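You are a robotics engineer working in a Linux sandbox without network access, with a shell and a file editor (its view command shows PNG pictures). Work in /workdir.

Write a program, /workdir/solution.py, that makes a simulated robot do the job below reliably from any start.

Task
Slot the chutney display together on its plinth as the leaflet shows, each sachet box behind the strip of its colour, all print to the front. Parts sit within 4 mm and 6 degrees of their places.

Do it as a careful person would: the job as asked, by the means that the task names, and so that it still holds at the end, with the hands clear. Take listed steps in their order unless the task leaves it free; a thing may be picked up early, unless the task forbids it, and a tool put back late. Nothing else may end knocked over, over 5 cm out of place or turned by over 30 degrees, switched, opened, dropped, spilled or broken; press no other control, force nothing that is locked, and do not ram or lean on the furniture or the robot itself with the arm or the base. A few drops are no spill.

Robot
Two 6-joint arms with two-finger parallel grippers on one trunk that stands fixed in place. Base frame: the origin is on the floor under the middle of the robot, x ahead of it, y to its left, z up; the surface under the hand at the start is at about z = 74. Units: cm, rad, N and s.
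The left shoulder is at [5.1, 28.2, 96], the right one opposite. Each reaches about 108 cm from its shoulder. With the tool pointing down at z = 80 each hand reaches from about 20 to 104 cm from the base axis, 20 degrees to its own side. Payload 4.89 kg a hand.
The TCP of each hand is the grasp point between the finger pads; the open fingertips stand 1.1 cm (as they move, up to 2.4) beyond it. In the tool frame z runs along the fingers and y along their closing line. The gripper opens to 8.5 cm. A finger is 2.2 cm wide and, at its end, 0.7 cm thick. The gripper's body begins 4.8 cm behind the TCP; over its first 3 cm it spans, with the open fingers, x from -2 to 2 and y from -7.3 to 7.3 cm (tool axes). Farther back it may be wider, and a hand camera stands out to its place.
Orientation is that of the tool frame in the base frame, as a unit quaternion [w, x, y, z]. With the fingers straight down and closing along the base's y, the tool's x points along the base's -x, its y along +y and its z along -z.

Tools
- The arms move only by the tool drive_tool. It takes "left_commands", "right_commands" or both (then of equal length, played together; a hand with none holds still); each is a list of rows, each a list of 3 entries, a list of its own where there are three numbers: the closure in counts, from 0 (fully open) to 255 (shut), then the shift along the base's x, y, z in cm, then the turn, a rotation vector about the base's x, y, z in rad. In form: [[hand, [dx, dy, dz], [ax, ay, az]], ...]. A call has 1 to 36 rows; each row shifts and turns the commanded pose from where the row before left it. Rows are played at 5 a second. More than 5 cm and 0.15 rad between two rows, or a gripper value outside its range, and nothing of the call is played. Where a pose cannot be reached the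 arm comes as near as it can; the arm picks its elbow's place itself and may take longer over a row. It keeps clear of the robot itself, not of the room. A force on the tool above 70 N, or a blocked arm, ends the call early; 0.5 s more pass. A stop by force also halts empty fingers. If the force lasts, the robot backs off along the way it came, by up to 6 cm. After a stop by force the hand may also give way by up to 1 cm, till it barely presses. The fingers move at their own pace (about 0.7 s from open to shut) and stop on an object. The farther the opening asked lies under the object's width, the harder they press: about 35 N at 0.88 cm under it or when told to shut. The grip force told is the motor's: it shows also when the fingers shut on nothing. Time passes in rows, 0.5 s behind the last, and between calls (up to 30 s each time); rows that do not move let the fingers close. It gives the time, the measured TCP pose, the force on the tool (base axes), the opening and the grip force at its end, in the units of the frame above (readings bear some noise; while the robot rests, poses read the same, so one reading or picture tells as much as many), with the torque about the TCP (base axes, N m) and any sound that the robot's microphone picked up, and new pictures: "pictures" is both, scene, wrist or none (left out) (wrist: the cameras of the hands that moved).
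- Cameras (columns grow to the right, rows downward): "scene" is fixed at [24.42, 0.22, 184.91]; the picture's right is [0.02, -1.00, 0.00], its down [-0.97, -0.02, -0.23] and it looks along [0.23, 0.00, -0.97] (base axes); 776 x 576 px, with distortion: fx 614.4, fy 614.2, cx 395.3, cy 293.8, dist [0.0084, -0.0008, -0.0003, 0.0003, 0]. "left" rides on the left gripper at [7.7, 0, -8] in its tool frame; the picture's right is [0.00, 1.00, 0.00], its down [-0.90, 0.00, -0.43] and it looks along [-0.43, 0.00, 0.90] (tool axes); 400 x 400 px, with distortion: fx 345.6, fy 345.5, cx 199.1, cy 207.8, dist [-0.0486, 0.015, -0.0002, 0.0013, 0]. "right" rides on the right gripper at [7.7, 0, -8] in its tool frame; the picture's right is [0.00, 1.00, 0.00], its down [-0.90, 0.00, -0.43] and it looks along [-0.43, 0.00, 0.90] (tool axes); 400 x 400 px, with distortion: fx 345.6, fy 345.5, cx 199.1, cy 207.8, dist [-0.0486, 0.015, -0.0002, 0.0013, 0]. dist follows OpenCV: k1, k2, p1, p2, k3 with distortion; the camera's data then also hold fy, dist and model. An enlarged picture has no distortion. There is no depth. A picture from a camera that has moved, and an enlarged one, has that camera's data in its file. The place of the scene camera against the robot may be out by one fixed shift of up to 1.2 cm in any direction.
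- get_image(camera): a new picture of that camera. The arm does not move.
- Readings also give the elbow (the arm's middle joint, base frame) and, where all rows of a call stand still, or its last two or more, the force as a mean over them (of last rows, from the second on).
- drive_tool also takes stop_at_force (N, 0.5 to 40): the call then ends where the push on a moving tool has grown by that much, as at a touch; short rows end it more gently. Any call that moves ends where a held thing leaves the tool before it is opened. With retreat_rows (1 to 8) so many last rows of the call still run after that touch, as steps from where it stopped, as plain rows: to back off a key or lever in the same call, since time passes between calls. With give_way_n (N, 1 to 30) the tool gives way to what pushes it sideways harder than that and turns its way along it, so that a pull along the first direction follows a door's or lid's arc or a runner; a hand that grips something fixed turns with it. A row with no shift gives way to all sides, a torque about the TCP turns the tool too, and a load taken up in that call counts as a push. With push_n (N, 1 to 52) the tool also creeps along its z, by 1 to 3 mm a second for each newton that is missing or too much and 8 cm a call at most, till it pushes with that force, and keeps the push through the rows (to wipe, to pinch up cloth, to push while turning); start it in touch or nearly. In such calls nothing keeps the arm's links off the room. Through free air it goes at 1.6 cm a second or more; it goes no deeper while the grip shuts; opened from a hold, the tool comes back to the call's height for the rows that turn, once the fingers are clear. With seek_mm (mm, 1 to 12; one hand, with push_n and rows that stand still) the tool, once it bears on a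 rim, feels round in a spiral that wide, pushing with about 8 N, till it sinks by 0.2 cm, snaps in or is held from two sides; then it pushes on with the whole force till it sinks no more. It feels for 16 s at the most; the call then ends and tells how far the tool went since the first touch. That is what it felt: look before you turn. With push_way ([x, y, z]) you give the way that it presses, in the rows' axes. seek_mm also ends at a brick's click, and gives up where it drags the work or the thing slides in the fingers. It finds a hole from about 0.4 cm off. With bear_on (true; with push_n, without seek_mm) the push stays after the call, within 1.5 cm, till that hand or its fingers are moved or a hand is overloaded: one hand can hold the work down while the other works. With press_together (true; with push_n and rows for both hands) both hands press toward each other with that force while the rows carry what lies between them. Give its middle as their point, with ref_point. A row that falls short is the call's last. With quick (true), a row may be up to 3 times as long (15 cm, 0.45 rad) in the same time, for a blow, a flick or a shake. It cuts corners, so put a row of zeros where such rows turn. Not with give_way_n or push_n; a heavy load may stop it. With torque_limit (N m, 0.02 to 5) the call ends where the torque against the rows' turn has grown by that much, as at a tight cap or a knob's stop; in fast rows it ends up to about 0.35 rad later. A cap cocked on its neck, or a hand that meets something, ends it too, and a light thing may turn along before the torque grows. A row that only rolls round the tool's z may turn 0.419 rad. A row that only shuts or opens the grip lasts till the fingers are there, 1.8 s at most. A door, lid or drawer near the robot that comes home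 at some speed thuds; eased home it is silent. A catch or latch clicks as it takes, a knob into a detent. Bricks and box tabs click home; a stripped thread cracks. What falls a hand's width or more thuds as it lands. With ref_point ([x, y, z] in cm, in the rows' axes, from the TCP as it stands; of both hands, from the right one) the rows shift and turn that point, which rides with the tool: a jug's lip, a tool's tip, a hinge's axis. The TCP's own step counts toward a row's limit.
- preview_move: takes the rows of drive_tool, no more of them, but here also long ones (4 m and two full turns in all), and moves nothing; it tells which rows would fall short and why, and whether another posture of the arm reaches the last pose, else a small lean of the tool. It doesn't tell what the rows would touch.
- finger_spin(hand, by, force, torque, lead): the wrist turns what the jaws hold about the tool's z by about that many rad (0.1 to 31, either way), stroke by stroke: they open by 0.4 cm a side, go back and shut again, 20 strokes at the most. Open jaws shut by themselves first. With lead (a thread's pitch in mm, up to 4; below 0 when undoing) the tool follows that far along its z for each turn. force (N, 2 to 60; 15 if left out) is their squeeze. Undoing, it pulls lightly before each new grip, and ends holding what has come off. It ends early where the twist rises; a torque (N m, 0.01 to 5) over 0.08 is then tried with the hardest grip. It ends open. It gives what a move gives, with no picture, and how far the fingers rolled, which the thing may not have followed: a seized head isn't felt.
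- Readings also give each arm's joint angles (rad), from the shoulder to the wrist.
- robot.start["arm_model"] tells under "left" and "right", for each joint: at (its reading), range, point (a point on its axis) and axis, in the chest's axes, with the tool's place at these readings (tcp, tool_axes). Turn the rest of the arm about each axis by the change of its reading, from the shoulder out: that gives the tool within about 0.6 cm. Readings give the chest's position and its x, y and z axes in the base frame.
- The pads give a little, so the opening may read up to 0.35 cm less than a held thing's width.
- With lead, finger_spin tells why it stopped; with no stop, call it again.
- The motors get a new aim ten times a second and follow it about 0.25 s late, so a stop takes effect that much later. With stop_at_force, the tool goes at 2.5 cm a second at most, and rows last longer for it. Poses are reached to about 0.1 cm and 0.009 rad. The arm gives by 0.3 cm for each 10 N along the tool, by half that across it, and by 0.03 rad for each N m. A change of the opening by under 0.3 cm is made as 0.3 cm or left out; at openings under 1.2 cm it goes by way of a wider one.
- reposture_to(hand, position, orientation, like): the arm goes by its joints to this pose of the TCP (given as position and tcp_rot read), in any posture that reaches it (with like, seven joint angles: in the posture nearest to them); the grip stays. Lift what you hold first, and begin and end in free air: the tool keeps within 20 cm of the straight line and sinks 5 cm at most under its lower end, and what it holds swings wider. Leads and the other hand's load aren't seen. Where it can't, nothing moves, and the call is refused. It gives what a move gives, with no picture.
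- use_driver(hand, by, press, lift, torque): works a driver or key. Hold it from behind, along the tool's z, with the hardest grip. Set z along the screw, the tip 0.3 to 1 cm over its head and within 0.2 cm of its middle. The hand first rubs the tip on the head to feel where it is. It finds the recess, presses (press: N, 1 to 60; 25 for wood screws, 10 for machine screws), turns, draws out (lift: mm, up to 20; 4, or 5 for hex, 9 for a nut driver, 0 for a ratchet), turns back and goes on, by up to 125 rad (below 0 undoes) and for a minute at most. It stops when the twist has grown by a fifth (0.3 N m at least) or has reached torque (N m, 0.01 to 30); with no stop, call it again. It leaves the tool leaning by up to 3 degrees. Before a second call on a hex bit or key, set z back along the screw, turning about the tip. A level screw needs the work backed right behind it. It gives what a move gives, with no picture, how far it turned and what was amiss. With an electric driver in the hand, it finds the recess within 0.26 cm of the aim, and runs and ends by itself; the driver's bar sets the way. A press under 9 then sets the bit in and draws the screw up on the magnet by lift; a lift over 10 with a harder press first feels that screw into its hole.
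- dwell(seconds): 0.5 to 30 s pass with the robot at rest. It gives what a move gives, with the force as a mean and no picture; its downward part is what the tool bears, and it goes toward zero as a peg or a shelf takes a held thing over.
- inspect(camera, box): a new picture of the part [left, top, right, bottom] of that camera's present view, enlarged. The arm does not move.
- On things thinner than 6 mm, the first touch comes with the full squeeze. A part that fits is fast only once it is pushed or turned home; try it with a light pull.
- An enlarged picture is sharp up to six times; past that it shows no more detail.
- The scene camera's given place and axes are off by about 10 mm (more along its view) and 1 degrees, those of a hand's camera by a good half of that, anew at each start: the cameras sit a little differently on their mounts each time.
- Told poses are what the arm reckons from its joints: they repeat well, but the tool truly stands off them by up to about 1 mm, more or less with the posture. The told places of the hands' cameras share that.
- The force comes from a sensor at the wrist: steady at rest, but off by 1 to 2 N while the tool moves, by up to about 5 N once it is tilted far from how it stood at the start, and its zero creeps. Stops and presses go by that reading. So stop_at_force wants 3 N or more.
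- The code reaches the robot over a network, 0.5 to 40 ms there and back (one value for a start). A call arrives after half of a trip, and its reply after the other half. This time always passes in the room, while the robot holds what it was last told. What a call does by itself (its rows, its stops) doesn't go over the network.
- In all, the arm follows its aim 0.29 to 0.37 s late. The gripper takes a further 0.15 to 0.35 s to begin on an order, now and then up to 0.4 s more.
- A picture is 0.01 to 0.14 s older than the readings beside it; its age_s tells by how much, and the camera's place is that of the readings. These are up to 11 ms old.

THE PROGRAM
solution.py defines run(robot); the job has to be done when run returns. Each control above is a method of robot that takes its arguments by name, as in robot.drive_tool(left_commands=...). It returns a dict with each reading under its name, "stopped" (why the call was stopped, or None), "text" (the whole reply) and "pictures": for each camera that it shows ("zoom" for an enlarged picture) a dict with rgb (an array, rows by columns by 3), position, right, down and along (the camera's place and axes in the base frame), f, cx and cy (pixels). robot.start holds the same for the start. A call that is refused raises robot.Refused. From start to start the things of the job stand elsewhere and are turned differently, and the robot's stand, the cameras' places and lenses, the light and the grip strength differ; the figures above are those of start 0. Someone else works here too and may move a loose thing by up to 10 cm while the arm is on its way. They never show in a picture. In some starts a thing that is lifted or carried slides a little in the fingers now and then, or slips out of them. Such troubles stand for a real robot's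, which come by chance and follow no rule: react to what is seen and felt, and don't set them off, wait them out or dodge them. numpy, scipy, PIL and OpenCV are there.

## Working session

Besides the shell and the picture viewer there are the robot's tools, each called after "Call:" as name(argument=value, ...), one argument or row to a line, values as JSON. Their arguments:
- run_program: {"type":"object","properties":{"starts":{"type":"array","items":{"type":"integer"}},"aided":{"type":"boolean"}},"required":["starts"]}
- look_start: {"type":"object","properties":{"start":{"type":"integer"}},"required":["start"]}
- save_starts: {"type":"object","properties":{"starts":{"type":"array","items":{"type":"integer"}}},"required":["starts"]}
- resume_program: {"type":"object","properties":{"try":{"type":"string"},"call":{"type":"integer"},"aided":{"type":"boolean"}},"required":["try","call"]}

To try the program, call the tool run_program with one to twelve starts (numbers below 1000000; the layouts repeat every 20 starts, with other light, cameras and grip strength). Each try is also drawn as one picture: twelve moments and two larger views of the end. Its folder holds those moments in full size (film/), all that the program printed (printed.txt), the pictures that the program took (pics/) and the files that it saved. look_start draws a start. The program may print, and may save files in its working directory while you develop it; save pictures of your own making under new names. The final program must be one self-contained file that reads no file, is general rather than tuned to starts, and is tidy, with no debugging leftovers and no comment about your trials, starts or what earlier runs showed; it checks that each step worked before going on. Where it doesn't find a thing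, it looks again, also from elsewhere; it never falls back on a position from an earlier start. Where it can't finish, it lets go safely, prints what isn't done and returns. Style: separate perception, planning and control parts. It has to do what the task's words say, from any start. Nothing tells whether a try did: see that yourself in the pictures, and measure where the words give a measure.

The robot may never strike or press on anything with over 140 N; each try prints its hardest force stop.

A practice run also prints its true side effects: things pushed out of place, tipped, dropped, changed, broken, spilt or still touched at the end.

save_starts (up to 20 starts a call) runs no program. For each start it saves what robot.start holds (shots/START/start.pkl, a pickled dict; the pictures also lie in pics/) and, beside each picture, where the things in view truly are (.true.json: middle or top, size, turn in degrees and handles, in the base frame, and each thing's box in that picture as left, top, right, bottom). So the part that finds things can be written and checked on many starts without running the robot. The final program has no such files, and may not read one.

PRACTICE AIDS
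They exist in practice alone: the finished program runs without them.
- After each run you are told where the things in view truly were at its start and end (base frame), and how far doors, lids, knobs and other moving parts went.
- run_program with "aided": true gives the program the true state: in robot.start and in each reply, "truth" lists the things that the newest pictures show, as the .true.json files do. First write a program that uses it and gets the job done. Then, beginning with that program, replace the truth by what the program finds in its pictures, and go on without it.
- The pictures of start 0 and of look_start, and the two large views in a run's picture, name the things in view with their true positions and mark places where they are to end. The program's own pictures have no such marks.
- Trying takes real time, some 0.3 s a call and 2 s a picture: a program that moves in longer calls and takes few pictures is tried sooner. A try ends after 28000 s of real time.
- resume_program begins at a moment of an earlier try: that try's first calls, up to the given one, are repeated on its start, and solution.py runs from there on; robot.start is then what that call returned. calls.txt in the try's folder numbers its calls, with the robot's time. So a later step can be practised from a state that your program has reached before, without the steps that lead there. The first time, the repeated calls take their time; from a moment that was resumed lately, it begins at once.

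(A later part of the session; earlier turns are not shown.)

```bash
cd /workdir && cat src/30_perception.py
```

```text
# ======================================================================================
# Perception
# ======================================================================================

# Ranges of hue (degrees) and saturation, once the table top is balanced to grey.
COLOURS = {
    "maroon": (-6, 18, 0.26, 0.56),
    "red": (-4, 14, 0.50, 1.1),
    "orange": (17, 30, 0.57, 1.1),
    "gold": (35, 52, 0.58, 1.1),
    "yellow": (43, 60, 0.66, 1.1),
    "green": (72, 155, 0.20, 1.1),
    "purple": (275, 345, 0.15, 1.1),
    "cream": (22, 62, 0.085, 0.27),
}
MIN_CONTRAST = 0.06
PIXEL_NOISE = 0.8


def table_tint(rgb):
    """The commonest nearly grey colour in a picture of the table."""
    pixels = rgb[::4, ::4].reshape(-1, 3) + 1.0
    pixels = pixels[(pixels.min(1) > 40) & (pixels.max(1) < 250)]
    chroma = np.log(pixels / pixels[:, [1]])
    middle = np.array([-0.05, 0.0, 0.1])
    for radius in (0.25, 0.15, 0.1, 0.07):
        distance = np.linalg.norm(chroma - middle, axis=1)
        middle = np.median(chroma[distance <= max(radius, np.percentile(distance, 5))], axis=0)
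    return np.exp(middle)


def colour_likeness(hsv, colour):
    hue_from, hue_to, sat_from, sat_to = COLOURS[colour]
    hue, saturation, value = cv2.split(hsv)
    hue_off = np.abs((hue - (hue_from + hue_to) / 2 + 180) % 360 - 180) - (hue_to - hue_from) / 2
    sat_off = np.maximum((sat_from - saturation) / (0.3 * sat_from), (saturation - sat_to) / 0.1)
    return np.clip(0.5 - hue_off / 8, 0, 1) * np.clip(0.5 - sat_off, 0, 1) * np.clip(value / 8 - 1, 0, 1)


def sample(image, pixels):
    """The image's values at an array (rows, columns, 2) of pixels."""
    pixels = pixels.astype(np.float32)
    return cv2.remap(image, pixels[..., 0], pixels[..., 1], cv2.INTER_CUBIC, borderMode=cv2.BORDER_REPLICATE)


def disc(radius):
    return cv2.getStructuringElement(cv2.MORPH_ELLIPSE, (2 * radius + 1,) * 2)


class Joint:
    """One link in a chain of poses. With a spread (3 shifts, 3 turns) a fit may change it."""

    def __init__(self, T, spread=None):
        self.T = T.copy()
        self.loosen(spread)

    def loosen(self, spread):
        """Takes the present value as what is expected, give or take the spread."""
        self.prior = self.T.copy()
        self.spread = None if spread is None else np.maximum(np.array(spread, float), 1e-5)


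def chain_pose(chain):
    T = np.eye(4)
    for joint in chain:
        T = T @ joint.T
    return T


class Body:
    """A shape of one colour at the end of a chain of poses. A holder may hide its foot."""

    def __init__(self, shape, colour, *chain, sunk=0.0):
        self.shape, self.colour, self.chain = shape, colour, chain
        self.exposed = shape.points[:, 2] > sunk if sunk else np.ones(len(shape.points), bool)

    @property
    def pose(self):
        return chain_pose(self.chain)

    @property
    def centre(self):
        return apply(self.pose, self.shape.centre)

    @property
    def corners(self):
        return apply(self.pose, self.shape.corners)


class View:
    """A picture of a hand camera. Its chain is the told pose and the error of the mount.

    The screens are the robot's own parts that may stand in the picture. Without a tint, the
    camera's colour cast is taken from the picture itself.
    """

    def __init__(self, picture, mount, screens=(), tint=None):
        self.focal = np.array([picture["f"], picture.get("fy", picture["f"])])
        self.middle = np.array([picture["cx"], picture["cy"]])
        self.lens = np.array([[self.focal[0], 0, self.middle[0]], [0, self.focal[1], self.middle[1]], [0, 0, 1]])
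        told = pose_from_axes(*(picture[key] for key in ("position", "right", "down", "along")))
        self.chain = (Joint(pose(told[:3, 3], turn_of(told))), mount)
        self.screens = list(screens)
        self.tint = table_tint(picture["rgb"]) if tint is None else tint
        image = cv2.GaussianBlur(picture["rgb"].astype(np.float32), (0, 0), 0.6) / np.float32(self.tint)
        self.size = np.array(image.shape[1::-1])
        if "dist" in picture:
            maps = cv2.initUndistortRectifyMap(self.lens, np.array(picture["dist"], float), None, self.lens,
                                               image.shape[1::-1], cv2.CV_32FC1)
            image = np.maximum(sample(image, np.dstack(maps)), 0)
        self.image = image
        self.hsv = cv2.cvtColor(cv2.GaussianBlur(image, (0, 0), 0.7), cv2.COLOR_RGB2HSV)
        self._likeness = {}

    @property
    def pose(self):
        return chain_pose(self.chain)

    @property
    def eye(self):
        return self.pose[:3, 3]

    def project(self, points):
        """Pixels of points in the base frame."""
        local = apply(inverse(self.pose), points)
        return self.middle + self.focal * local[..., :2] / np.maximum(local[..., 2:], 0.1)

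    def cast(self, pixels, height):
        """The points at this height that the pixels show."""
        rays = np.column_stack([(pixels - self.middle) / self.focal, np.ones(len(pixels))]) @ self.pose[:3, :3].T
        return self.eye + rays * (height - self.eye[2]) / np.minimum(rays[:, 2:], -0.05)

    def frames(self, pixels, margin=3):
        return np.all((pixels > margin) & (pixels < self.size - 1 - margin), axis=-1)

    def sees(self, points, bodies=()):
        """Which points are in the picture with neither a gripper nor one of the bodies before them."""
        seen = self.frames(self.project(points))
        for body in list(bodies) + self.screens:
            if seen.any():
                back = inverse(body.pose)
                seen[seen] = ~body.shape.hides(apply(back, points[seen]), apply(back, self.eye))
        return seen

    def likeness(self, colour):
        """How well each pixel fits the colour, from 0 to 1."""
        if colour not in self._likeness:
            self._likeness[colour] = colour_likeness(self.hsv, colour)
        return self._likeness[colour]


def facing_edges(shape, eye, focal, reach=0.5):
    """Which edge points face an eye given in the shape's frame, and which of them are on the outline."""
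    to_eye = eye - shape.points
    distance = np.linalg.norm(to_eye, axis=1)
    to_eye /= distance[:, None]
    facing = np.column_stack([(normal * to_eye).sum(1) for normal in (shape.first, shape.second)])
    outline = facing.min(1) <= 0
    keep = (facing.max(1) > 0) & (np.abs((shape.tangents * to_eye).sum(1)) < 0.96)
    # A crease is left out where the outline lies within a search's reach of it, in pixels.
    return keep & (outline | (facing.min(1) * shape.thickness * focal / distance > reach + 1)), outline


class Matches:
    """A body's visible edge points in one view, each paired with an edge found in the picture."""

    STEP = 0.5

    def __init__(self, view, body, scene, reach):
        self.view, self.body = view, body
        shape, T = body.shape, body.pose
        points = apply(T, shape.points)
        keep, outline = facing_edges(shape, apply(inverse(T), view.eye), view.focal[0], reach)
        keep &= body.exposed
        keep[keep] = view.sees(points[keep], [body] + [other for other in scene if other is not body])
        self.count = int(keep.sum())
        self.local = shape.points[keep]
        self.found = np.zeros(self.count, bool)
        self.pixels = view.project(points[keep])
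        along, outward = (view.project(apply(T, self.local + 0.05 * way[keep])) - self.pixels
                          for way in (shape.tangents, shape.first + shape.second))
        along /= np.maximum(np.linalg.norm(along, axis=1, keepdims=True), 1e-9)
        self.normals = along[:, ::-1] * (1, -1)
        self.normals[(self.normals * outward).sum(1) < 0] *= -1
        if self.count:
            self._find_edges(along, outline[keep, None], shape.painted[keep, None], reach)

    def _find_edges(self, along, outline, painted, reach):
        offsets = np.arange(-reach - 1.5, reach + 1.6, self.STEP)
        line = self.pixels[:, None] + offsets[:, None] * self.normals[:, None]
        profile = np.mean([sample(self.view.image, line + k * along[:, None]) for k in (-1.2, 0, 1.2)], axis=0)
        change = profile[:, 4:] - profile[:, :-4]
        slope = np.linalg.norm(change, axis=2) / (profile.mean(axis=(1, 2))[:, None] + 30)
        before, peak, after = slope[:, :-2], slope[:, 1:-1], slope[:, 2:]
        offsets, line = offsets[3:-3], line[:, 3:-3]
        inside, outside = (np.clip(sample(self.view.likeness(self.body.colour), line + k * self.normals[:, None]), 0, 1)
                           for k in (-2.2, 2.2))
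        possible = ~painted | (np.where(outline, inside, np.maximum(inside, outside)) > 0.15)
        typical = np.where(outline, inside * (1 - outside), np.minimum(inside, outside))
        merit = peak / (peak + 0.2) * (0.5 + typical) * np.exp(-(offsets / reach) ** 2)
        merit *= possible & (peak >= before) & (peak > after) & (peak > MIN_CONTRAST)
        best = merit.argmax(1)
        at = np.arange(self.count), best
        self.found = merit[at] > 0
        bend = np.minimum(before[at] - 2 * peak[at] + after[at], -1e-9)
        offset = offsets[best] + self.STEP * np.clip((before[at] - after[at]) / (2 * bend), -0.5, 0.5)
        self.pixels = self.pixels + offset[:, None] * self.normals
        self.trust = np.where(self.found, peak[at] / (peak[at] + 0.1), 0)

    def misfit(self, points=None):
        """How many pixels each edge point lies off its edge."""
        points = apply(self.body.pose, self.local) if points is None else points
        return ((self.view.project(points) - self.pixels) * self.normals).sum(1)

    @property
    def hits(self):
        pixels_per_cm = self.view.focal[0] / np.linalg.norm(apply(self.body.pose, self.local) - self.view.eye, axis=1)
        return int((self.found & (np.abs(self.misfit()) < np.maximum(1.2, 0.07 * pixels_per_cm))).sum())

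    def equations(self, columns, scale):
        """Normal equations for the free joints, with outliers weighed down."""
        points = apply(self.body.pose, self.local)
        misfit = self.misfit(points)
        slope = np.column_stack([(self.misfit(points + 0.01 * e) - misfit) / 0.01 for e in np.eye(3)])
        J = np.zeros((self.count, 6 * len(columns)))
        for chain, sign in ((self.body.chain, 1), (self.view.chain, -1)):
            for k, joint in enumerate(chain):
                if joint in columns:
                    F = chain_pose(chain[:k + 1])
                    turning = np.cross(points - F[:3, 3], slope)
                    J[:, columns[joint]] += sign * np.hstack([slope @ F[:3, :3], turning @ F[:3, :3]])
        weight = self.trust / (1 + (misfit / scale) ** 2) ** 2 / PIXEL_NOISE ** 2
        return J.T @ (J * weight[:, None]), J.T @ (misfit * weight)


def fit(views, bodies, scene=(), reaches=(4, 3, 2, 2), only=None):
    """Moves all free joints, or only the one, so that the bodies' edges lie on those in the views.

    Each round looks for edges within its reach, in pixels. The scene holds further bodies that
    may hide them. Returns the last round's matches.
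    """
    chains = [thing.chain for thing in list(views) + list(bodies)]
    free = dict.fromkeys(joint for chain in chains for joint in chain
                         if joint.spread is not None and only in (None, joint))
    columns = {joint: slice(6 * k, 6 * k + 6) for k, joint in enumerate(free)}
    scene = list(dict.fromkeys(list(bodies) + list(scene)))
    for reach in reaches:
        matches = [Matches(view, body, scene, reach) for view in views for body in bodies]
        for _ in range(3 if free else 0):
            H = np.diag(np.concatenate([joint.spread ** -2 for joint in free]))
            g = H @ np.concatenate([difference(joint.prior, joint.T) for joint in free])
            for match in matches:
                if match.count:
                    dH, dg = match.equations(columns, 0.6 * reach)
                    H, g = H + dH, g + dg
            step = -np.linalg.solve(H, g)
            for joint, column in columns.items():
                joint.T = joint.T @ pose(*step[column].reshape(2, 3))
    return matches


def support(matches, *bodies, view=None):
    """The share of the bodies' visible edge points that lie on edges, and their number."""
    own = [match for match in matches if match.body in bodies and view in (None, match.view)]
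    hits = sum(match.hits for match in own)
    return hits / max(1, sum(match.count for match in own)), hits


def follow_slide(views, body, scene):
    """Fits a body that may have slid or turned on the second joint of its chain. The first view shows it best."""
    joint, start = body.chain[1], body.chain[1].T
    results = []
    for turn in (None, 0, 0.2, -0.2, 0.45, -0.45):
        joint.T = start @ pose(turn=(0, turn or 0, 0))
        if turn is not None:
            fit(views[:1], [body], scene, (22, 16, 12, 9), only=joint)
            fit(views, [body], scene, (14, 10), only=joint)
        matches = fit(views, [body], scene, (7, 5, 3, 2), only=joint)
        results.append((support(matches, body)[0], joint.T))
        if results[-1][0] > 0.85:
            break
    if len(results) > 1: log("   hypotheses", np.array([r[0] for r in results]))  #DEV
    joint.T = max(results, key=lambda result: result[0])[1]


def fit_with_display(views, body, display, scene):
    """Fits the display and a body by it, first each alone and then both together."""
    fit(views, display, scene + [body], (7, 5, 3))
    follow_slide(views, body, scene)
    return fit(views, display + [body], scene, (4, 3, 2, 2))


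def edge_maps(view, colour, slack):
    """For 8 directions, how near each pixel is to an edge of that direction beside the colour."""
    image = np.log(cv2.GaussianBlur(view.image, (0, 0), 0.8) + 25)
    gx, gy = (cv2.Sobel(image, cv2.CV_32F, *order) / 8 for order in ((1, 0), (0, 1)))
    xx, yy, xy = (gx * gx).sum(2), (gy * gy).sum(2), (gx * gy).sum(2)
    direction = np.arctan2(2 * xy, xx - yy) / 2
    strength = np.clip(np.sqrt(xx + yy) / 0.05 - 0.3, 0, 1) * cv2.dilate(view.likeness(colour), disc(3))
    maps = []
    for k in range(8):
        response = cv2.GaussianBlur(strength * np.cos(direction - k * np.pi / 8) ** 12, (0, 0), 1.0)
        graded = (cv2.dilate(response, disc(slack)) + cv2.dilate(response, disc(slack // 2))) / 2
        maps.append(np.pad(graded, 1))
    return np.array(maps, np.float32)


def candidates(view, pattern, slack=5, count=8):
    """Likely poses of a body that lies like the pattern, anywhere and turned any way."""
    shape, colour, rest = pattern.shape, pattern.colour, pattern.pose
    anchor = apply(rest, shape.anchor)
    mask = cv2.morphologyEx((view.likeness(colour) > 0.4).astype(np.uint8), cv2.MORPH_OPEN, disc(1))
    spots = view.cast(np.argwhere(cv2.dilate(mask, disc(2))[::2, ::2])[:, ::-1] * 2.0, anchor[2])
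    pitch = 0.12 * slack
    spots = np.unique(np.round(spots[:, :2] / pitch), axis=0) * pitch
    spots = spots[np.linalg.norm(spots - view.eye[:2], axis=1) < 55]
    maps = edge_maps(view, colour, slack)
    camera = view.lens @ inverse(view.pose)[:3]
    tiles = np.floor(spots / 10)
    found = []
    for tile in np.unique(tiles, axis=0):
        group = spots[(tiles == tile).all(1)]
        middle = group.mean(0)
        moves = ((group - middle) @ camera[:, :2].T).astype(np.float32)
        for yaw in np.arange(-np.pi, np.pi, 0.014 * slack):
            T = upright(*middle, 0, yaw) @ shifted(rest, (-anchor[0], -anchor[1], 0))
            keep = facing_edges(shape, apply(inverse(T), view.eye), view.focal[0])[0]
            keep = np.flatnonzero(keep & shape.painted & pattern.exposed)
            keep = keep[np.linspace(0, len(keep) - 1, 60).astype(int)]
            points = apply(T, shape.points[keep])
            along = view.project(points + 0.05 * shape.tangents[keep] @ T[:3, :3].T) - view.project(points)
            bins = np.round(np.arctan2(-along[:, 0], along[:, 1]) * 8 / np.pi).astype(int) % 8
            rays = moves[:, None] + (points @ camera[:, :3].T + camera[:, 3]).astype(np.float32)
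            pixels = np.clip(rays[..., :2] / np.maximum(rays[..., 2:], 1) + 1.5, 0, view.size + 1).astype(int)
            scores = maps[bins, pixels[..., 1], pixels[..., 0]].mean(1)
            for best in np.argsort(-scores)[:3]:
                found.append((scores[best], shifted(T, (*(group[best] - middle), 0))))
    poses = []
    for score, T in sorted(found, key=lambda entry: -entry[0]):
        if score < 0.2 or len(poses) == count:
            break
        if not any(same_spot(shape, T, other, 1.2) for other in poses):
            poses.append(T)
    return poses


def same_spot(shape, first, second, margin):
    """Whether the shape fills the same room at both poses, whichever way round."""
    a, b = apply(first, shape.corners), apply(second, shape.corners)
    if shape is RIB:
        return np.linalg.norm(a - b, axis=1).max() < margin
    return np.linalg.norm(a[:, None] - b, axis=2).min(1).max() < margin


def coverage(view, body, scene):
    """The share of the body's visible painted surface near its edges that has its colour."""
    shape = body.shape
    rim, normals = np.vstack([shape.points] * 2), np.vstack([shape.first, shape.second])
    points = rim - 0.15 * np.vstack([shape.second, shape.first])
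    facing = ((apply(inverse(body.pose), view.eye) - points) * normals).sum(1) > 0
    points = apply(body.pose, points[facing & shape.paint(*points.T) & np.tile(body.exposed, 2)])
    points = points[view.sees(points, set(scene) | {body})]
    if not len(points):
        return 0.0
    return float(np.mean(sample(cv2.dilate(view.likeness(body.colour), disc(1)), view.project(points)[None]) > 0.3))


def print_share(view, body, scene):
    """The share of print on the long face that the view sees, and whether that is the face towards -y.

    None where the view shows too little of either face.
    """
    x0, x1, z0, z1 = body.shape.print_area
    eye = apply(inverse(body.pose), view.eye) - (0, 0, (z0 + z1) / 2)
    front = eye[1] < 0
    face = body.shape.prisms[0]
    x, z = np.meshgrid(np.linspace(x0, x1, 90), np.linspace(z0, z1, 14))
    y = face.lower[1] if front else face.upper[1]
    points = apply(body.pose, np.column_stack([x.ravel(), np.full(x.size, y), z.ravel()]))
    seen = view.sees(points, scene)
    if abs(eye[1]) < 0.22 * np.linalg.norm(eye) or seen.mean() < 0.4:
        return None
    colours = np.log(np.maximum(sample(view.image, view.project(points[seen])[None])[0], 0) + 10)
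    chroma = colours - colours.mean(1, keepdims=True)
    plain = np.median(chroma, axis=0)
    odd = np.linalg.norm(chroma - plain, axis=1) > 0.05 + 0.3 * np.linalg.norm(plain)
    return float(odd.mean()), front


def lies_loose(shape):
    """How far a first guess at the pose of a part that stands somewhere may be out."""
    lean = 0.002 if shape in (TREAD, BOX) else 0.04 if shape is FLAG else 0.02
    return [1.0, 1.0, 0.08, lean, 0.02 if shape is FLAG else 0.002, 0.1]


def confirmed(views, matches, body, scene):
    """Whether each view bears the fitted body out by its edges and its colour."""
    for view in views:
        share, hits = support(matches, body, view=view)
        if share < 0.6 or hits < 15 or coverage(view, body, scene) < 0.72:
            return False
    return True


def well_shown(view, body):
    """Whether most of the body is in the picture, and more of it than an edge."""
    shape = body.shape
    eye = unit(apply(inverse(body.pose), view.eye) - shape.centre)
    size = shape.upper - shape.lower
    breadth = np.abs(eye) @ (size.prod() / size) / size.max()
    return breadth > 1.2 and view.sees(apply(body.pose, shape.points[shape.painted])).mean() > 0.75


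def stored(part, T):
    """A loose body of this part's sort in its holder."""
    return Body(part.kind.shape, part.colour, Joint(T, lies_loose(part.kind.shape)), sunk=part.kind.sunk)


def held(part, tool, in_hand):
    """The part as a body between the pads, where it may slide and swing."""
    slide = (0.5, 0.015, 0.5, 0.03 if part.kind is TREADS else 0.006, 0.05, 0.005)
    shape = SQUEEZED_BOX if part.kind is BOXES else part.kind.shape
    return Body(shape, part.colour, Joint(tool), Joint(np.eye(4), slide), Joint(in_hand))


def find(view, wanted, table, scene):
    """The bodies that the view shows and that are not in the scene yet, the clearest first.

    wanted lists parts, each with how many of its sort there are at the most.
    """
    guesses = {stored(part, T): most for part, most in wanted
               for T in candidates(view, stored(part, upright(0, 0, table + part.kind.rest)), count=8 * most)}
    found, rating = [], {}
    while True:
        known = list(scene) + found
        for guess in list(guesses):
            if guess not in rating:
                matches = fit([view], [guess], known, (7, 5, 3, 2))
                share, hits = support(matches, guess)
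                good = hits > 35 and well_shown(view, guess) and confirmed([view], matches, guess, known)
                rating[guess] = share * (1 - 10 / hits) if good else 0
            alike = sum(other.shape is guess.shape and other.colour == guess.colour for other in found)
            if alike >= guesses[guess] or any(overlaps(guess, other) for other in known):
                del guesses[guess]
        best = max(guesses, key=rating.get, default=None)
        if best is None or rating[best] < 0.68:
            return found
        found.append(best)
        rating = {guess: rating[guess] for guess in guesses if np.linalg.norm(guess.centre - best.centre) > 20}


def overlaps(first, second):
    """Whether two bodies claim the same room."""
    if np.linalg.norm(first.centre - second.centre) > first.shape.radius + second.shape.radius:
        return False
    points = apply(inverse(second.pose) @ first.pose, first.shape.points)
    return np.mean(second.shape.distance(points) < 0.6) > 0.15


def face_plinth_forward(views, plinth):
    """Turns the plinth's pose round if its flag hole shows at the opposite corner."""
    holes = np.array([[apply(plinth.pose @ turn, (FLAG_HOLE[0] + dx, FLAG_HOLE[1], PLINTH_TOP - 0.1))
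                       for dx in (0, -2.2)] for turn in (np.eye(4), HALF_TURN)])
    darkening = np.zeros(2)
    for view in views:
        brightness = sample(view.hsv[..., 2], view.project(holes))
        darkening += view.sees(holes[:, 0]) * (1 - brightness[:, 0] / np.maximum(brightness[:, 1], 1))
    log("   hole", darkening)  #DEV
    if darkening[1] > darkening[0]:
        plinth.chain[0].T = plinth.pose @ HALF_TURN


def calibrate(views, mount, plinth):
    """Fits a camera's mount and the plinth to views from all round, the last of them from close by.

    Returns whether they agree.
    """
    mount.loosen([0.8, 0.8, 1.5, 0.02, 0.02, 0.02])
    plinth.chain[0].loosen([2, 2, 0.5, 0.0005, 0.0005, 0.1])
    fit(views[:-1], [plinth], reaches=(30, 24, 18, 14, 10, 8, 6, 4, 3))
    for view in views:
        view.chain[0].loosen([0.04] * 3 + [0.0008] * 3)
    matches = fit(views, [plinth], reaches=(8, 5, 3, 2, 2))
    dump("calibrate", views[-1:], matches); log("   support", ["%.2f/%d" % support(matches, plinth, view=v) for v in views], [pose6(inverse(v.chain[0].prior) @ v.chain[0].T)[:19] for v in views])  #DEV
    agreed = all(support(matches, plinth, view=view)[0] > 0.65 for view in views)
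    mount.loosen(None)
    face_plinth_forward(views, plinth)
    return agreed


def find_plinth(view, table):
    """The plinth as a camera that is not calibrated yet shows it, or None."""
    rated = []
    for T in candidates(view, Body(PLINTH, "maroon", Joint(upright(0, 0, table))), slack=9, count=4):
        guess = Body(PLINTH, "maroon", Joint(T, [2, 2, 2, 0.02, 0.02, 0.1]))
        share, hits = support(fit([view], [guess], reaches=(16, 12, 8, 5, 3, 2)), guess)
        if share > 0.7 and hits > 150:
            rated.append((share * hits, guess.pose))
    if not rated:
        return None
    T = max(rated, key=lambda entry: entry[0])[1]
    return Body(PLINTH, "maroon", Joint(upright(*T[:2, 3], table, yaw_of(T))))


def follow_display(view, display):
    """Moves the display, plinth first, to where the view shows it. Returns whether it does show it."""
    joint = display[0].chain[0]
    rated = [(0.7, False, joint.T)]
    for T in candidates(view, display[0], slack=9, count=6):
        joint.T = T if T[:3, 0] @ rated[0][2][:3, 0] > 0 else T @ HALF_TURN
        joint.loosen([2, 2, 0.05, 0.0005, 0.0005, 0.1])
        share, hits = support(fit([view], display, reaches=(16, 12, 8, 5, 3, 2), only=joint), *display)
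        rated.append((share * (hits > 150), True, joint.T))
    _, found, joint.T = max(rated, key=lambda entry: entry[0])
    return found


def refit(views, bodies, scene, reaches):
    """Measures loose bodies anew. Returns those that the views bear out; the others keep their poses."""
    for body in bodies:
        body.chain[0].loosen(lies_loose(body.shape))
    matches = fit(views, bodies, scene, reaches)
    dump("refit", views, matches); log("   support", ["%.2f/%d/%.2f" % (*support(matches, b, view=v), coverage(v, b, scene)) for b in bodies for v in views])  #DEV
    found = [body for body in bodies if confirmed(views, matches, body, scene)]
    for body in bodies:
        if body not in found:
            body.chain[0].T = body.chain[0].prior
    return found


def face_print_forward(view, body, scene):
    """Turns the body's pose round if its print is on the face towards +y. Returns whether it could tell."""
    seen = print_share(view, body, scene)
    log("   print", seen)  #DEV
    if seen is None:
        return False
    share, front = seen
    if (share > 0.04) != front and body.shape is not FLAG:
        body.chain[0].T = body.pose @ HALF_TURN
    return True


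def sits(body, place):
    """Whether the body is at the place, well within what the job allows. The flag goes by its foot."""
    shape, T = body.shape, inverse(place) @ body.pose
    foot = shape.points[shape.points[:, 2] < 0.01]
    middle = foot.mean(0) if shape is FLAG else shape.centre
    return (np.linalg.norm((apply(T, middle) - middle)[:2]) < 0.3
            and np.abs(apply(T, foot)[:, 2]).max() < 0.28 and np.linalg.norm(turn_of(T)) < np.radians(4))
```

```bash
cd /workdir && cat src/40_planning.py src/50_control.py
```

```text
# ======================================================================================
# Planning
# ======================================================================================

FULLY_OPEN = 8.53
POINTING_DOWN = pose(turn=(0, np.pi, 0))
CAMERA_PLACE = np.array([7.7, 0.0, -8.0])
CAMERA_SLANT = np.radians(25.5)  # between the camera's line of sight and the fingers
CAMERA = Shape([block((6.3, 10.5), (-2.0, 2.0), (-12.0, -6.8))], spacing=1.0)
HOVER = 1.5  # a part is lined up this far over where it first touches the display
DRIVE_STEP = np.array([0.1, 0.1, 0.1, np.radians(0.5)])  # of x, y, z and heading


def finger_reach(opening):
    """How far the fingertips stand beyond the TCP."""
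    return np.interp(opening, (3.5, 4.6, 5.8, FULLY_OPEN), (2.4, 2.25, 2.0, 1.2))


@functools.lru_cache(maxsize=None)
def gripper_shape(opening):
    """The gripper in the tool frame."""
    pad, tip = opening / 2, finger_reach(opening)
    knuckle, level = min(6.4 + 0.3 * pad, 7.2), -6.0 - 0.6 * pad
    finger = np.array([(pad, tip), (pad + 0.65, tip), (pad + 0.7, tip - 0.55), (pad + 1.3, tip - 0.7),
                       (pad + 1.3, tip - 3.6), (pad, tip - 3.6)])
    link = np.array([(pad, tip - 3.6), (pad + 1.3, tip - 3.6), (pad + 3.0, tip - 4.3), (knuckle, level),
                     (knuckle, level - 0.8), (3.5, -9.5), (0.4, -8.0)])
    prisms = [Prism(outline * (side, 1), 0, -half, half)
              for outline, half in ((finger, 1.1), (link, 1.95)) for side in (1, -1)]
    return Shape(prisms + [block((-2, 2), (-3, 3), (-7.5, -4.8)), block((-3.8, 3.8), (-4.3, 4.3), (-26, -7.5))])


def tool_pose(position, heading=0.0, tilt=(0.0, 0.0)):
    """The tool pointing down with its camera looking along the heading, then tilted about a level axis."""
    return pose(position, (*tilt, 0)) @ upright(0, 0, 0, heading) @ POINTING_DOWN


def tool_angles(T):
    """The heading and the tilt of a tool pose, as one array."""
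    axis = np.cross(-UP, T[:3, 2])
    tilt = axis / max(np.linalg.norm(axis), 1e-9) * np.arccos(np.clip(-T[2, 2], -1, 1))
    return np.r_[yaw_of(pose(turn=-tilt) @ T @ POINTING_DOWN), tilt[:2]]


def viewpoint(target, heading, slant, distance, floor):
    """The tool pose whose camera looks at the target, slanted from the vertical along the heading.

    It stands farther off than the distance where the fingers would else be lower than the floor.
    """
    across = np.array([np.sin(heading), -np.cos(heading)])
    T = tool_pose((0, 0, 0), heading, across * (slant - CAMERA_SLANT))
    sight = np.array([np.sin(slant) * np.cos(heading), np.sin(slant) * np.sin(heading), -np.cos(slant)])
    from_camera = -T[:3, :3] @ CAMERA_PLACE
    distance = max(distance, (floor + 2 - target[2] - from_camera[2]) / np.cos(slant))
    return shifted(T, target - distance * sight + from_camera)


def inspection_poses(body, floor):
    """Tool poses that show a part's top and one of its long faces, best first."""
    heading = wrap(2 * yaw_of(body.pose) + np.pi) / 2
    choices = ((0, 22), (0, 16), (0, -20), (40, 25), (-40, 25), (90, 10), (-90, 10))
    return [viewpoint(body.centre, heading + np.radians(turn), np.radians(slant), 34, floor) for turn, slant in choices]


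def watching_poses(side, part, place, plinth_yaw, floor):
    """Tool poses from which the arm on this side sees a part go into its place, best first."""
    target = apply(place, part.kind.shape.centre * (1, 1, 0.6)) + 0.5 * part.kind.entry * UP
    slant = np.radians(58 if part.kind in (HEADERS, FLAGS) else 50)
    angles = (72, 85, 95) if part.kind is RIBS else (48, 60, 72, 85)
    return [viewpoint(target, plinth_yaw + np.pi / 2 - side * np.radians(angle), slant, distance, floor)
            for distance in (42, 48) for angle in angles]


@dataclass
class Grasp:
    tool: np.ndarray     # the tool's pose
    in_hand: np.ndarray  # the part's pose in the tool frame once it is gripped
    opening: float
    room: float = 0.0    # between the hand and the nearest other part


def grip_pose(kind, camera_end, lean=0.0):
    """The tool's pose in the part's frame, with the camera over its +x (1) or -x (-1) end.

    The lean is about the part's length, through the fingertips.
    """
    x, y, z = kind.grip
    tips = pose((x * camera_end if x < 0 else x, y, z), (lean, 0, 0))
    return tips @ pose_from_axes(finger_reach(kind.width) * UP, (camera_end, 0, 0), (0, -camera_end, 0), -UP)


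def grip_depth(kind):
    """How far the part stands up between the fingers."""
    return (STEP_HEIGHTS[-1] + BOARD if kind is RIBS else kind.shape.upper[2]) - kind.grip[2]


def room_for_hand(tool, opening, obstacles):
    shapes = (gripper_shape(opening), CAMERA)
    return min([gap(shape, tool, body.shape, body.pose) for body in obstacles for shape in shapes], default=np.inf)


def plan_grasps(kind, body, place, obstacles, side):
    """Ways for the arm on this side to take the body from above and set it at the place, best first.

    Of those with room enough, the plainest comes first, with the camera away from the other arm.
    """
    ways = [(round(kind.width + 2.2, 1), 0, 0)]  # opening, step aside, lean
    if kind is BOXES:
        ways = [(3.9, 0, 0)] + [(3.3, aside, 0) for aside in (0, -0.1, 0.1)]
    elif kind is TREADS:
        ways = [(5.9, 0, 0)] + [(5.4, 0, lean) for lean in (0, 0.1, -0.1)]
    rated = []
    for rank, (opening, aside, lean) in enumerate(ways):
        for end in (1, -1):
            grip = grip_pose(kind, end, lean)
            tool = body.pose @ pose((0, aside, 0)) @ grip
            if max(abs(tool_angles(T)[0]) for T in (tool, place @ grip)) < np.radians(160):
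                grasp = Grasp(tool, inverse(grip), opening, room_for_hand(tool, opening, obstacles))
                inward = side * (place @ grip)[1, 0] < -0.5
                rated.append(((-min(grasp.room, 0.3), rank, inward), grasp))
    return [grasp for _, grasp in sorted(rated, key=lambda entry: entry[0])]


def crowds(board, strip):
    """Whether a taller board leaves the hand no room to take the strip."""
    return room_for_hand(strip.pose @ grip_pose(STRIPS, 1), 2.7, [board]) < 0.3


def way_in(kind):
    """The poses, relative to its place, by which a part goes in: from where it hovers to just below its seat.

    A tread comes down well in front of the next step and is then moved back. A rib has little
    play along its groove. So it goes in by its front corner, well inside the groove, is slid up
    to the groove's end and only then is levelled.
    """
    if kind is not RIBS:
        front = -0.6 if kind is TREADS else 0
        return [pose((0, y, z)) for y, z in ((front, kind.entry + HOVER), (0, kind.entry + 0.5), (0, -0.1))]
    corner = np.array([RIB.lower[0], 0, 0])
    stages = ((0.25, HOVER, 2.5), (0.25, 0.5, 2.5), (0.25, -0.55, 2.5), (-0.15, -0.55, 2.5), (-0.15, -0.55, 0),
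              (0, -0.1 - kind.entry, 0))
    return [pose(corner + (x, 0, kind.entry + z), (0, -np.radians(tip), 0)) @ pose(-corner) for x, z, tip in stages]


def highest_near(start, end, radius, obstacles):
    """The highest point of the obstacles within a radius of a level path."""
    way = end[:2] - start[:2]
    highest = -np.inf
    for body in obstacles:
        points = apply(body.pose, body.shape.points)
        share = np.clip((points[:, :2] - start[:2]) @ way / max(way @ way, 1e-9), 0, 1)
        near = np.linalg.norm(points[:, :2] - start[:2] - share[:, None] * way, axis=1) < radius
        highest = points[near, 2].max(initial=highest)
    return highest


def route(start, goal, height):
    """Poses that lead up to the height, across, and down to the goal."""
    height = max(height, start[2, 3], goal[2, 3])
    return [raised(start, height - start[2, 3]), raised(goal, height - goal[2, 3]), goal]


def whole_steps(start, goal):
    """The tool pose nearest to the goal whose position and heading lie whole steps of the drive from the start's."""
    a, b = (np.r_[T[:3, 3], tool_angles(T)] for T in (start, goal))
    b[:4] = a[:4] + np.round((b - a)[:4] / DRIVE_STEP) * DRIVE_STEP
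    return tool_pose(b[:3], b[3], b[4:])


def steps_between(start, goal, pace, turn):
    """Tool poses from start to goal, at most `pace` and `turn` apart; the heading never passes the wrist's limit."""
    a, b = (np.r_[T[:3, 3], tool_angles(T)] for T in (start, goal))
    count = int(np.ceil(max(np.linalg.norm((b - a)[:3]) / pace, np.linalg.norm((b - a)[3:]) / turn) - 1e-6))
    return [tool_pose(p[:3], p[3], p[4:]) for p in np.linspace(a, b, count + 1)[1:]]


# ======================================================================================
# Control
# ======================================================================================

TRAVEL, CARRY, APPROACH, CREEP = 4.5, 3.0, 0.5, 0.25  # cm a row
COUNTS_PER_CM = 255 / FULLY_OPEN
MOST_ROWS = 36


class Setback(Exception):
    """A step did not work out."""


class OutOfReach(Setback):
    """An arm cannot get to where a step needs it."""


@dataclass
class Load:
    """A part in the hand."""
    part: Part
    body: Body        # rides with the tool
    home: np.ndarray  # where it was taken from

    @property
    def in_hand(self):
        return chain_pose(self.body.chain[1:])


class Arm:
    """One arm with its gripper and its camera. Both arms share the dict of readings."""

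    def __init__(self, robot, readings, name):
        self.robot, self.readings, self.name = robot, readings, name
        self.side = 1 if name == "left" else -1
        self.aim = self.pose
        self.closure = 0
        self.load, self.lost_hold = None, False
        self.mount = Joint(np.eye(4))
        self.tint = None
        self.first_view = View(robot.start["pictures"][name], self.mount)
        self.first_pose = self.pose

    @property
    def pose(self):
        w, x, y, z = self.readings[f"{self.name}_tcp_rot"]
        return pose(self.readings[f"{self.name}_position"], Rotation.from_quat([x, y, z, w]).as_rotvec())

    @property
    def width(self):
        return self.readings[f"{self.name}_width"]

    @property
    def force(self):
        return np.array(self.readings[f"{self.name}_contact_force"])

    def holds(self, width):
        """Whether the fingers press on something this wide."""
        pressing = self.readings[f"{self.name}_grip_force"] > 2 and not self.lost_hold
        return pressing and -min(0.3, 0.6 * width) < self.width - width < 0.3

    def check_load(self):
        """Makes sure that the load is still held, and takes its body along to where the tool is."""
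        if not self.holds(self.load.part.kind.width):
            raise Setback("it slipped out of the fingers")
        self.load.body.chain[0].T = self.pose

    def carrying(self, in_hand, goal):
        """The tool pose that brings a held part's foot to the goal's with no further turn."""
        return shifted(self.aim, (goal - self.pose @ in_hand)[:3, 3])

    def _rows(self, goals, pace, turn):
        rows, last = [], self.aim
        for goal in goals:
            for step in steps_between(last, whole_steps(last, goal), pace, turn):
                rows.append([self.closure, (step - last)[:3, 3].tolist(), turn_of(step @ inverse(last)).tolist()])
                last = step
        return rows, last

    def _still(self, count):
        return [[self.closure, [0, 0, 0], [0, 0, 0]]] * count

    def _play(self, rows, **options):
        for first in range(0, len(rows), MOST_ROWS):
            try:
                reply = self.robot.drive_tool(**{f"{self.name}_commands": rows[first:first + MOST_ROWS]}, **options)
            except self.robot.Refused as refusal:
                raise Setback(f"a move was refused ({refusal})")
            self.readings.update(reply)
            if reply["stopped"]:
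                self.lost_hold |= "left the tool" in reply["stopped"]
                log(self.name, "stopped:", reply["stopped"][:70], reply[f"{self.name}_position"], reply[f"{self.name}_contact_force"], self.width)  #DEV
                return False
        return True

    def can_reach(self, goals):
        rows, _ = self._rows(goals, pace=60, turn=0.8)
        return not rows or "short" not in self.robot.preview_move(**{f"{self.name}_commands": rows})["text"]

    def move(self, goals, pace=TRAVEL, guard=None):
        """Goes through the poses, stopping at a touch of `guard` N. Returns whether it got to the last."""
        rows, last = self._rows(goals, pace, turn=0.12)
        if not rows:
            return True
        finished = self._play(rows + self._still(2), **({"stop_at_force": guard} if guard else {}))
        miss = difference(last, self.pose)
        shift, turn = np.linalg.norm(miss[:3]), np.linalg.norm(miss[3:])
        # The tilt is carried on from the command, so that the drive's rounding of it does not add up.
        sent, reached = tool_angles(last), tool_angles(self.pose)
        log("   tilt", np.degrees(sent - reached), finished)  #DEV
        tilt = sent[1:] if np.linalg.norm((sent - reached)[1:]) < DRIVE_STEP[3] else reached[1:]
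        self.aim = tool_pose(self.pose[:3, 3], reached[0], tilt)
        return finished and shift < 0.6 and turn < 0.03

    def feel_in(self, force):
        """Presses down and feels round in a small spiral for the opening."""
        self._play(self._still(2), push_n=force, push_way=[0, 0, -1], seek_mm=3)
        log("feel", self.readings["text"][:self.readings["text"].find("time")][:300].replace("\n", " "), self.pose[:3, 3] - self.aim[:3, 3])  #DEV
        self.aim = pose(self.pose[:3, 3]) @ pose(turn=turn_of(self.aim))

    def go(self, goals, pace=TRAVEL):
        """A move through free air, which has to arrive."""
        if not self.move(goals, pace):
            raise Setback(f"the {self.name} arm did not get where it was sent")

    def set_opening(self, opening):
        closure = int(np.clip(round((FULLY_OPEN - opening) * COUNTS_PER_CM), 0, 255))
        if closure != self.closure:
            self.closure, self.lost_hold = closure, False
            self._play(self._still(2))

    def wait(self, seconds):
        self.readings.update(self.robot.dwell(seconds=seconds))

    def outline(self):
        """The gripper as a body that may hide things."""
        return Body(gripper_shape(round(max(self.width, 0), 1)), None, Joint(self.pose))

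    def picture(self, points=None):
        """A new picture, enlarged on the points if these fill only a part of it."""
        if points is not None:
            pixels = self.first_view.project(apply(self.first_pose @ inverse(self.pose), points))
            size = self.first_view.size
            half = max(np.ptp(pixels, axis=0).max() / 2 + 18, 70)
            if half < 0.43 * size.min():
                middle = np.clip((pixels.min(0) + pixels.max(0)) / 2, half, size - half)
                box = [int(value) for value in np.r_[middle - half, middle + half]]
                return truth_note(self.robot.inspect(camera=self.name, box=box))["pictures"]["zoom"]  #DEV
                return self.robot.inspect(camera=self.name, box=box)["pictures"]["zoom"]
        return truth_note(self.robot.get_image(camera=self.name))["pictures"][self.name]  #DEV
        return self.robot.get_image(camera=self.name)["pictures"][self.name]
```

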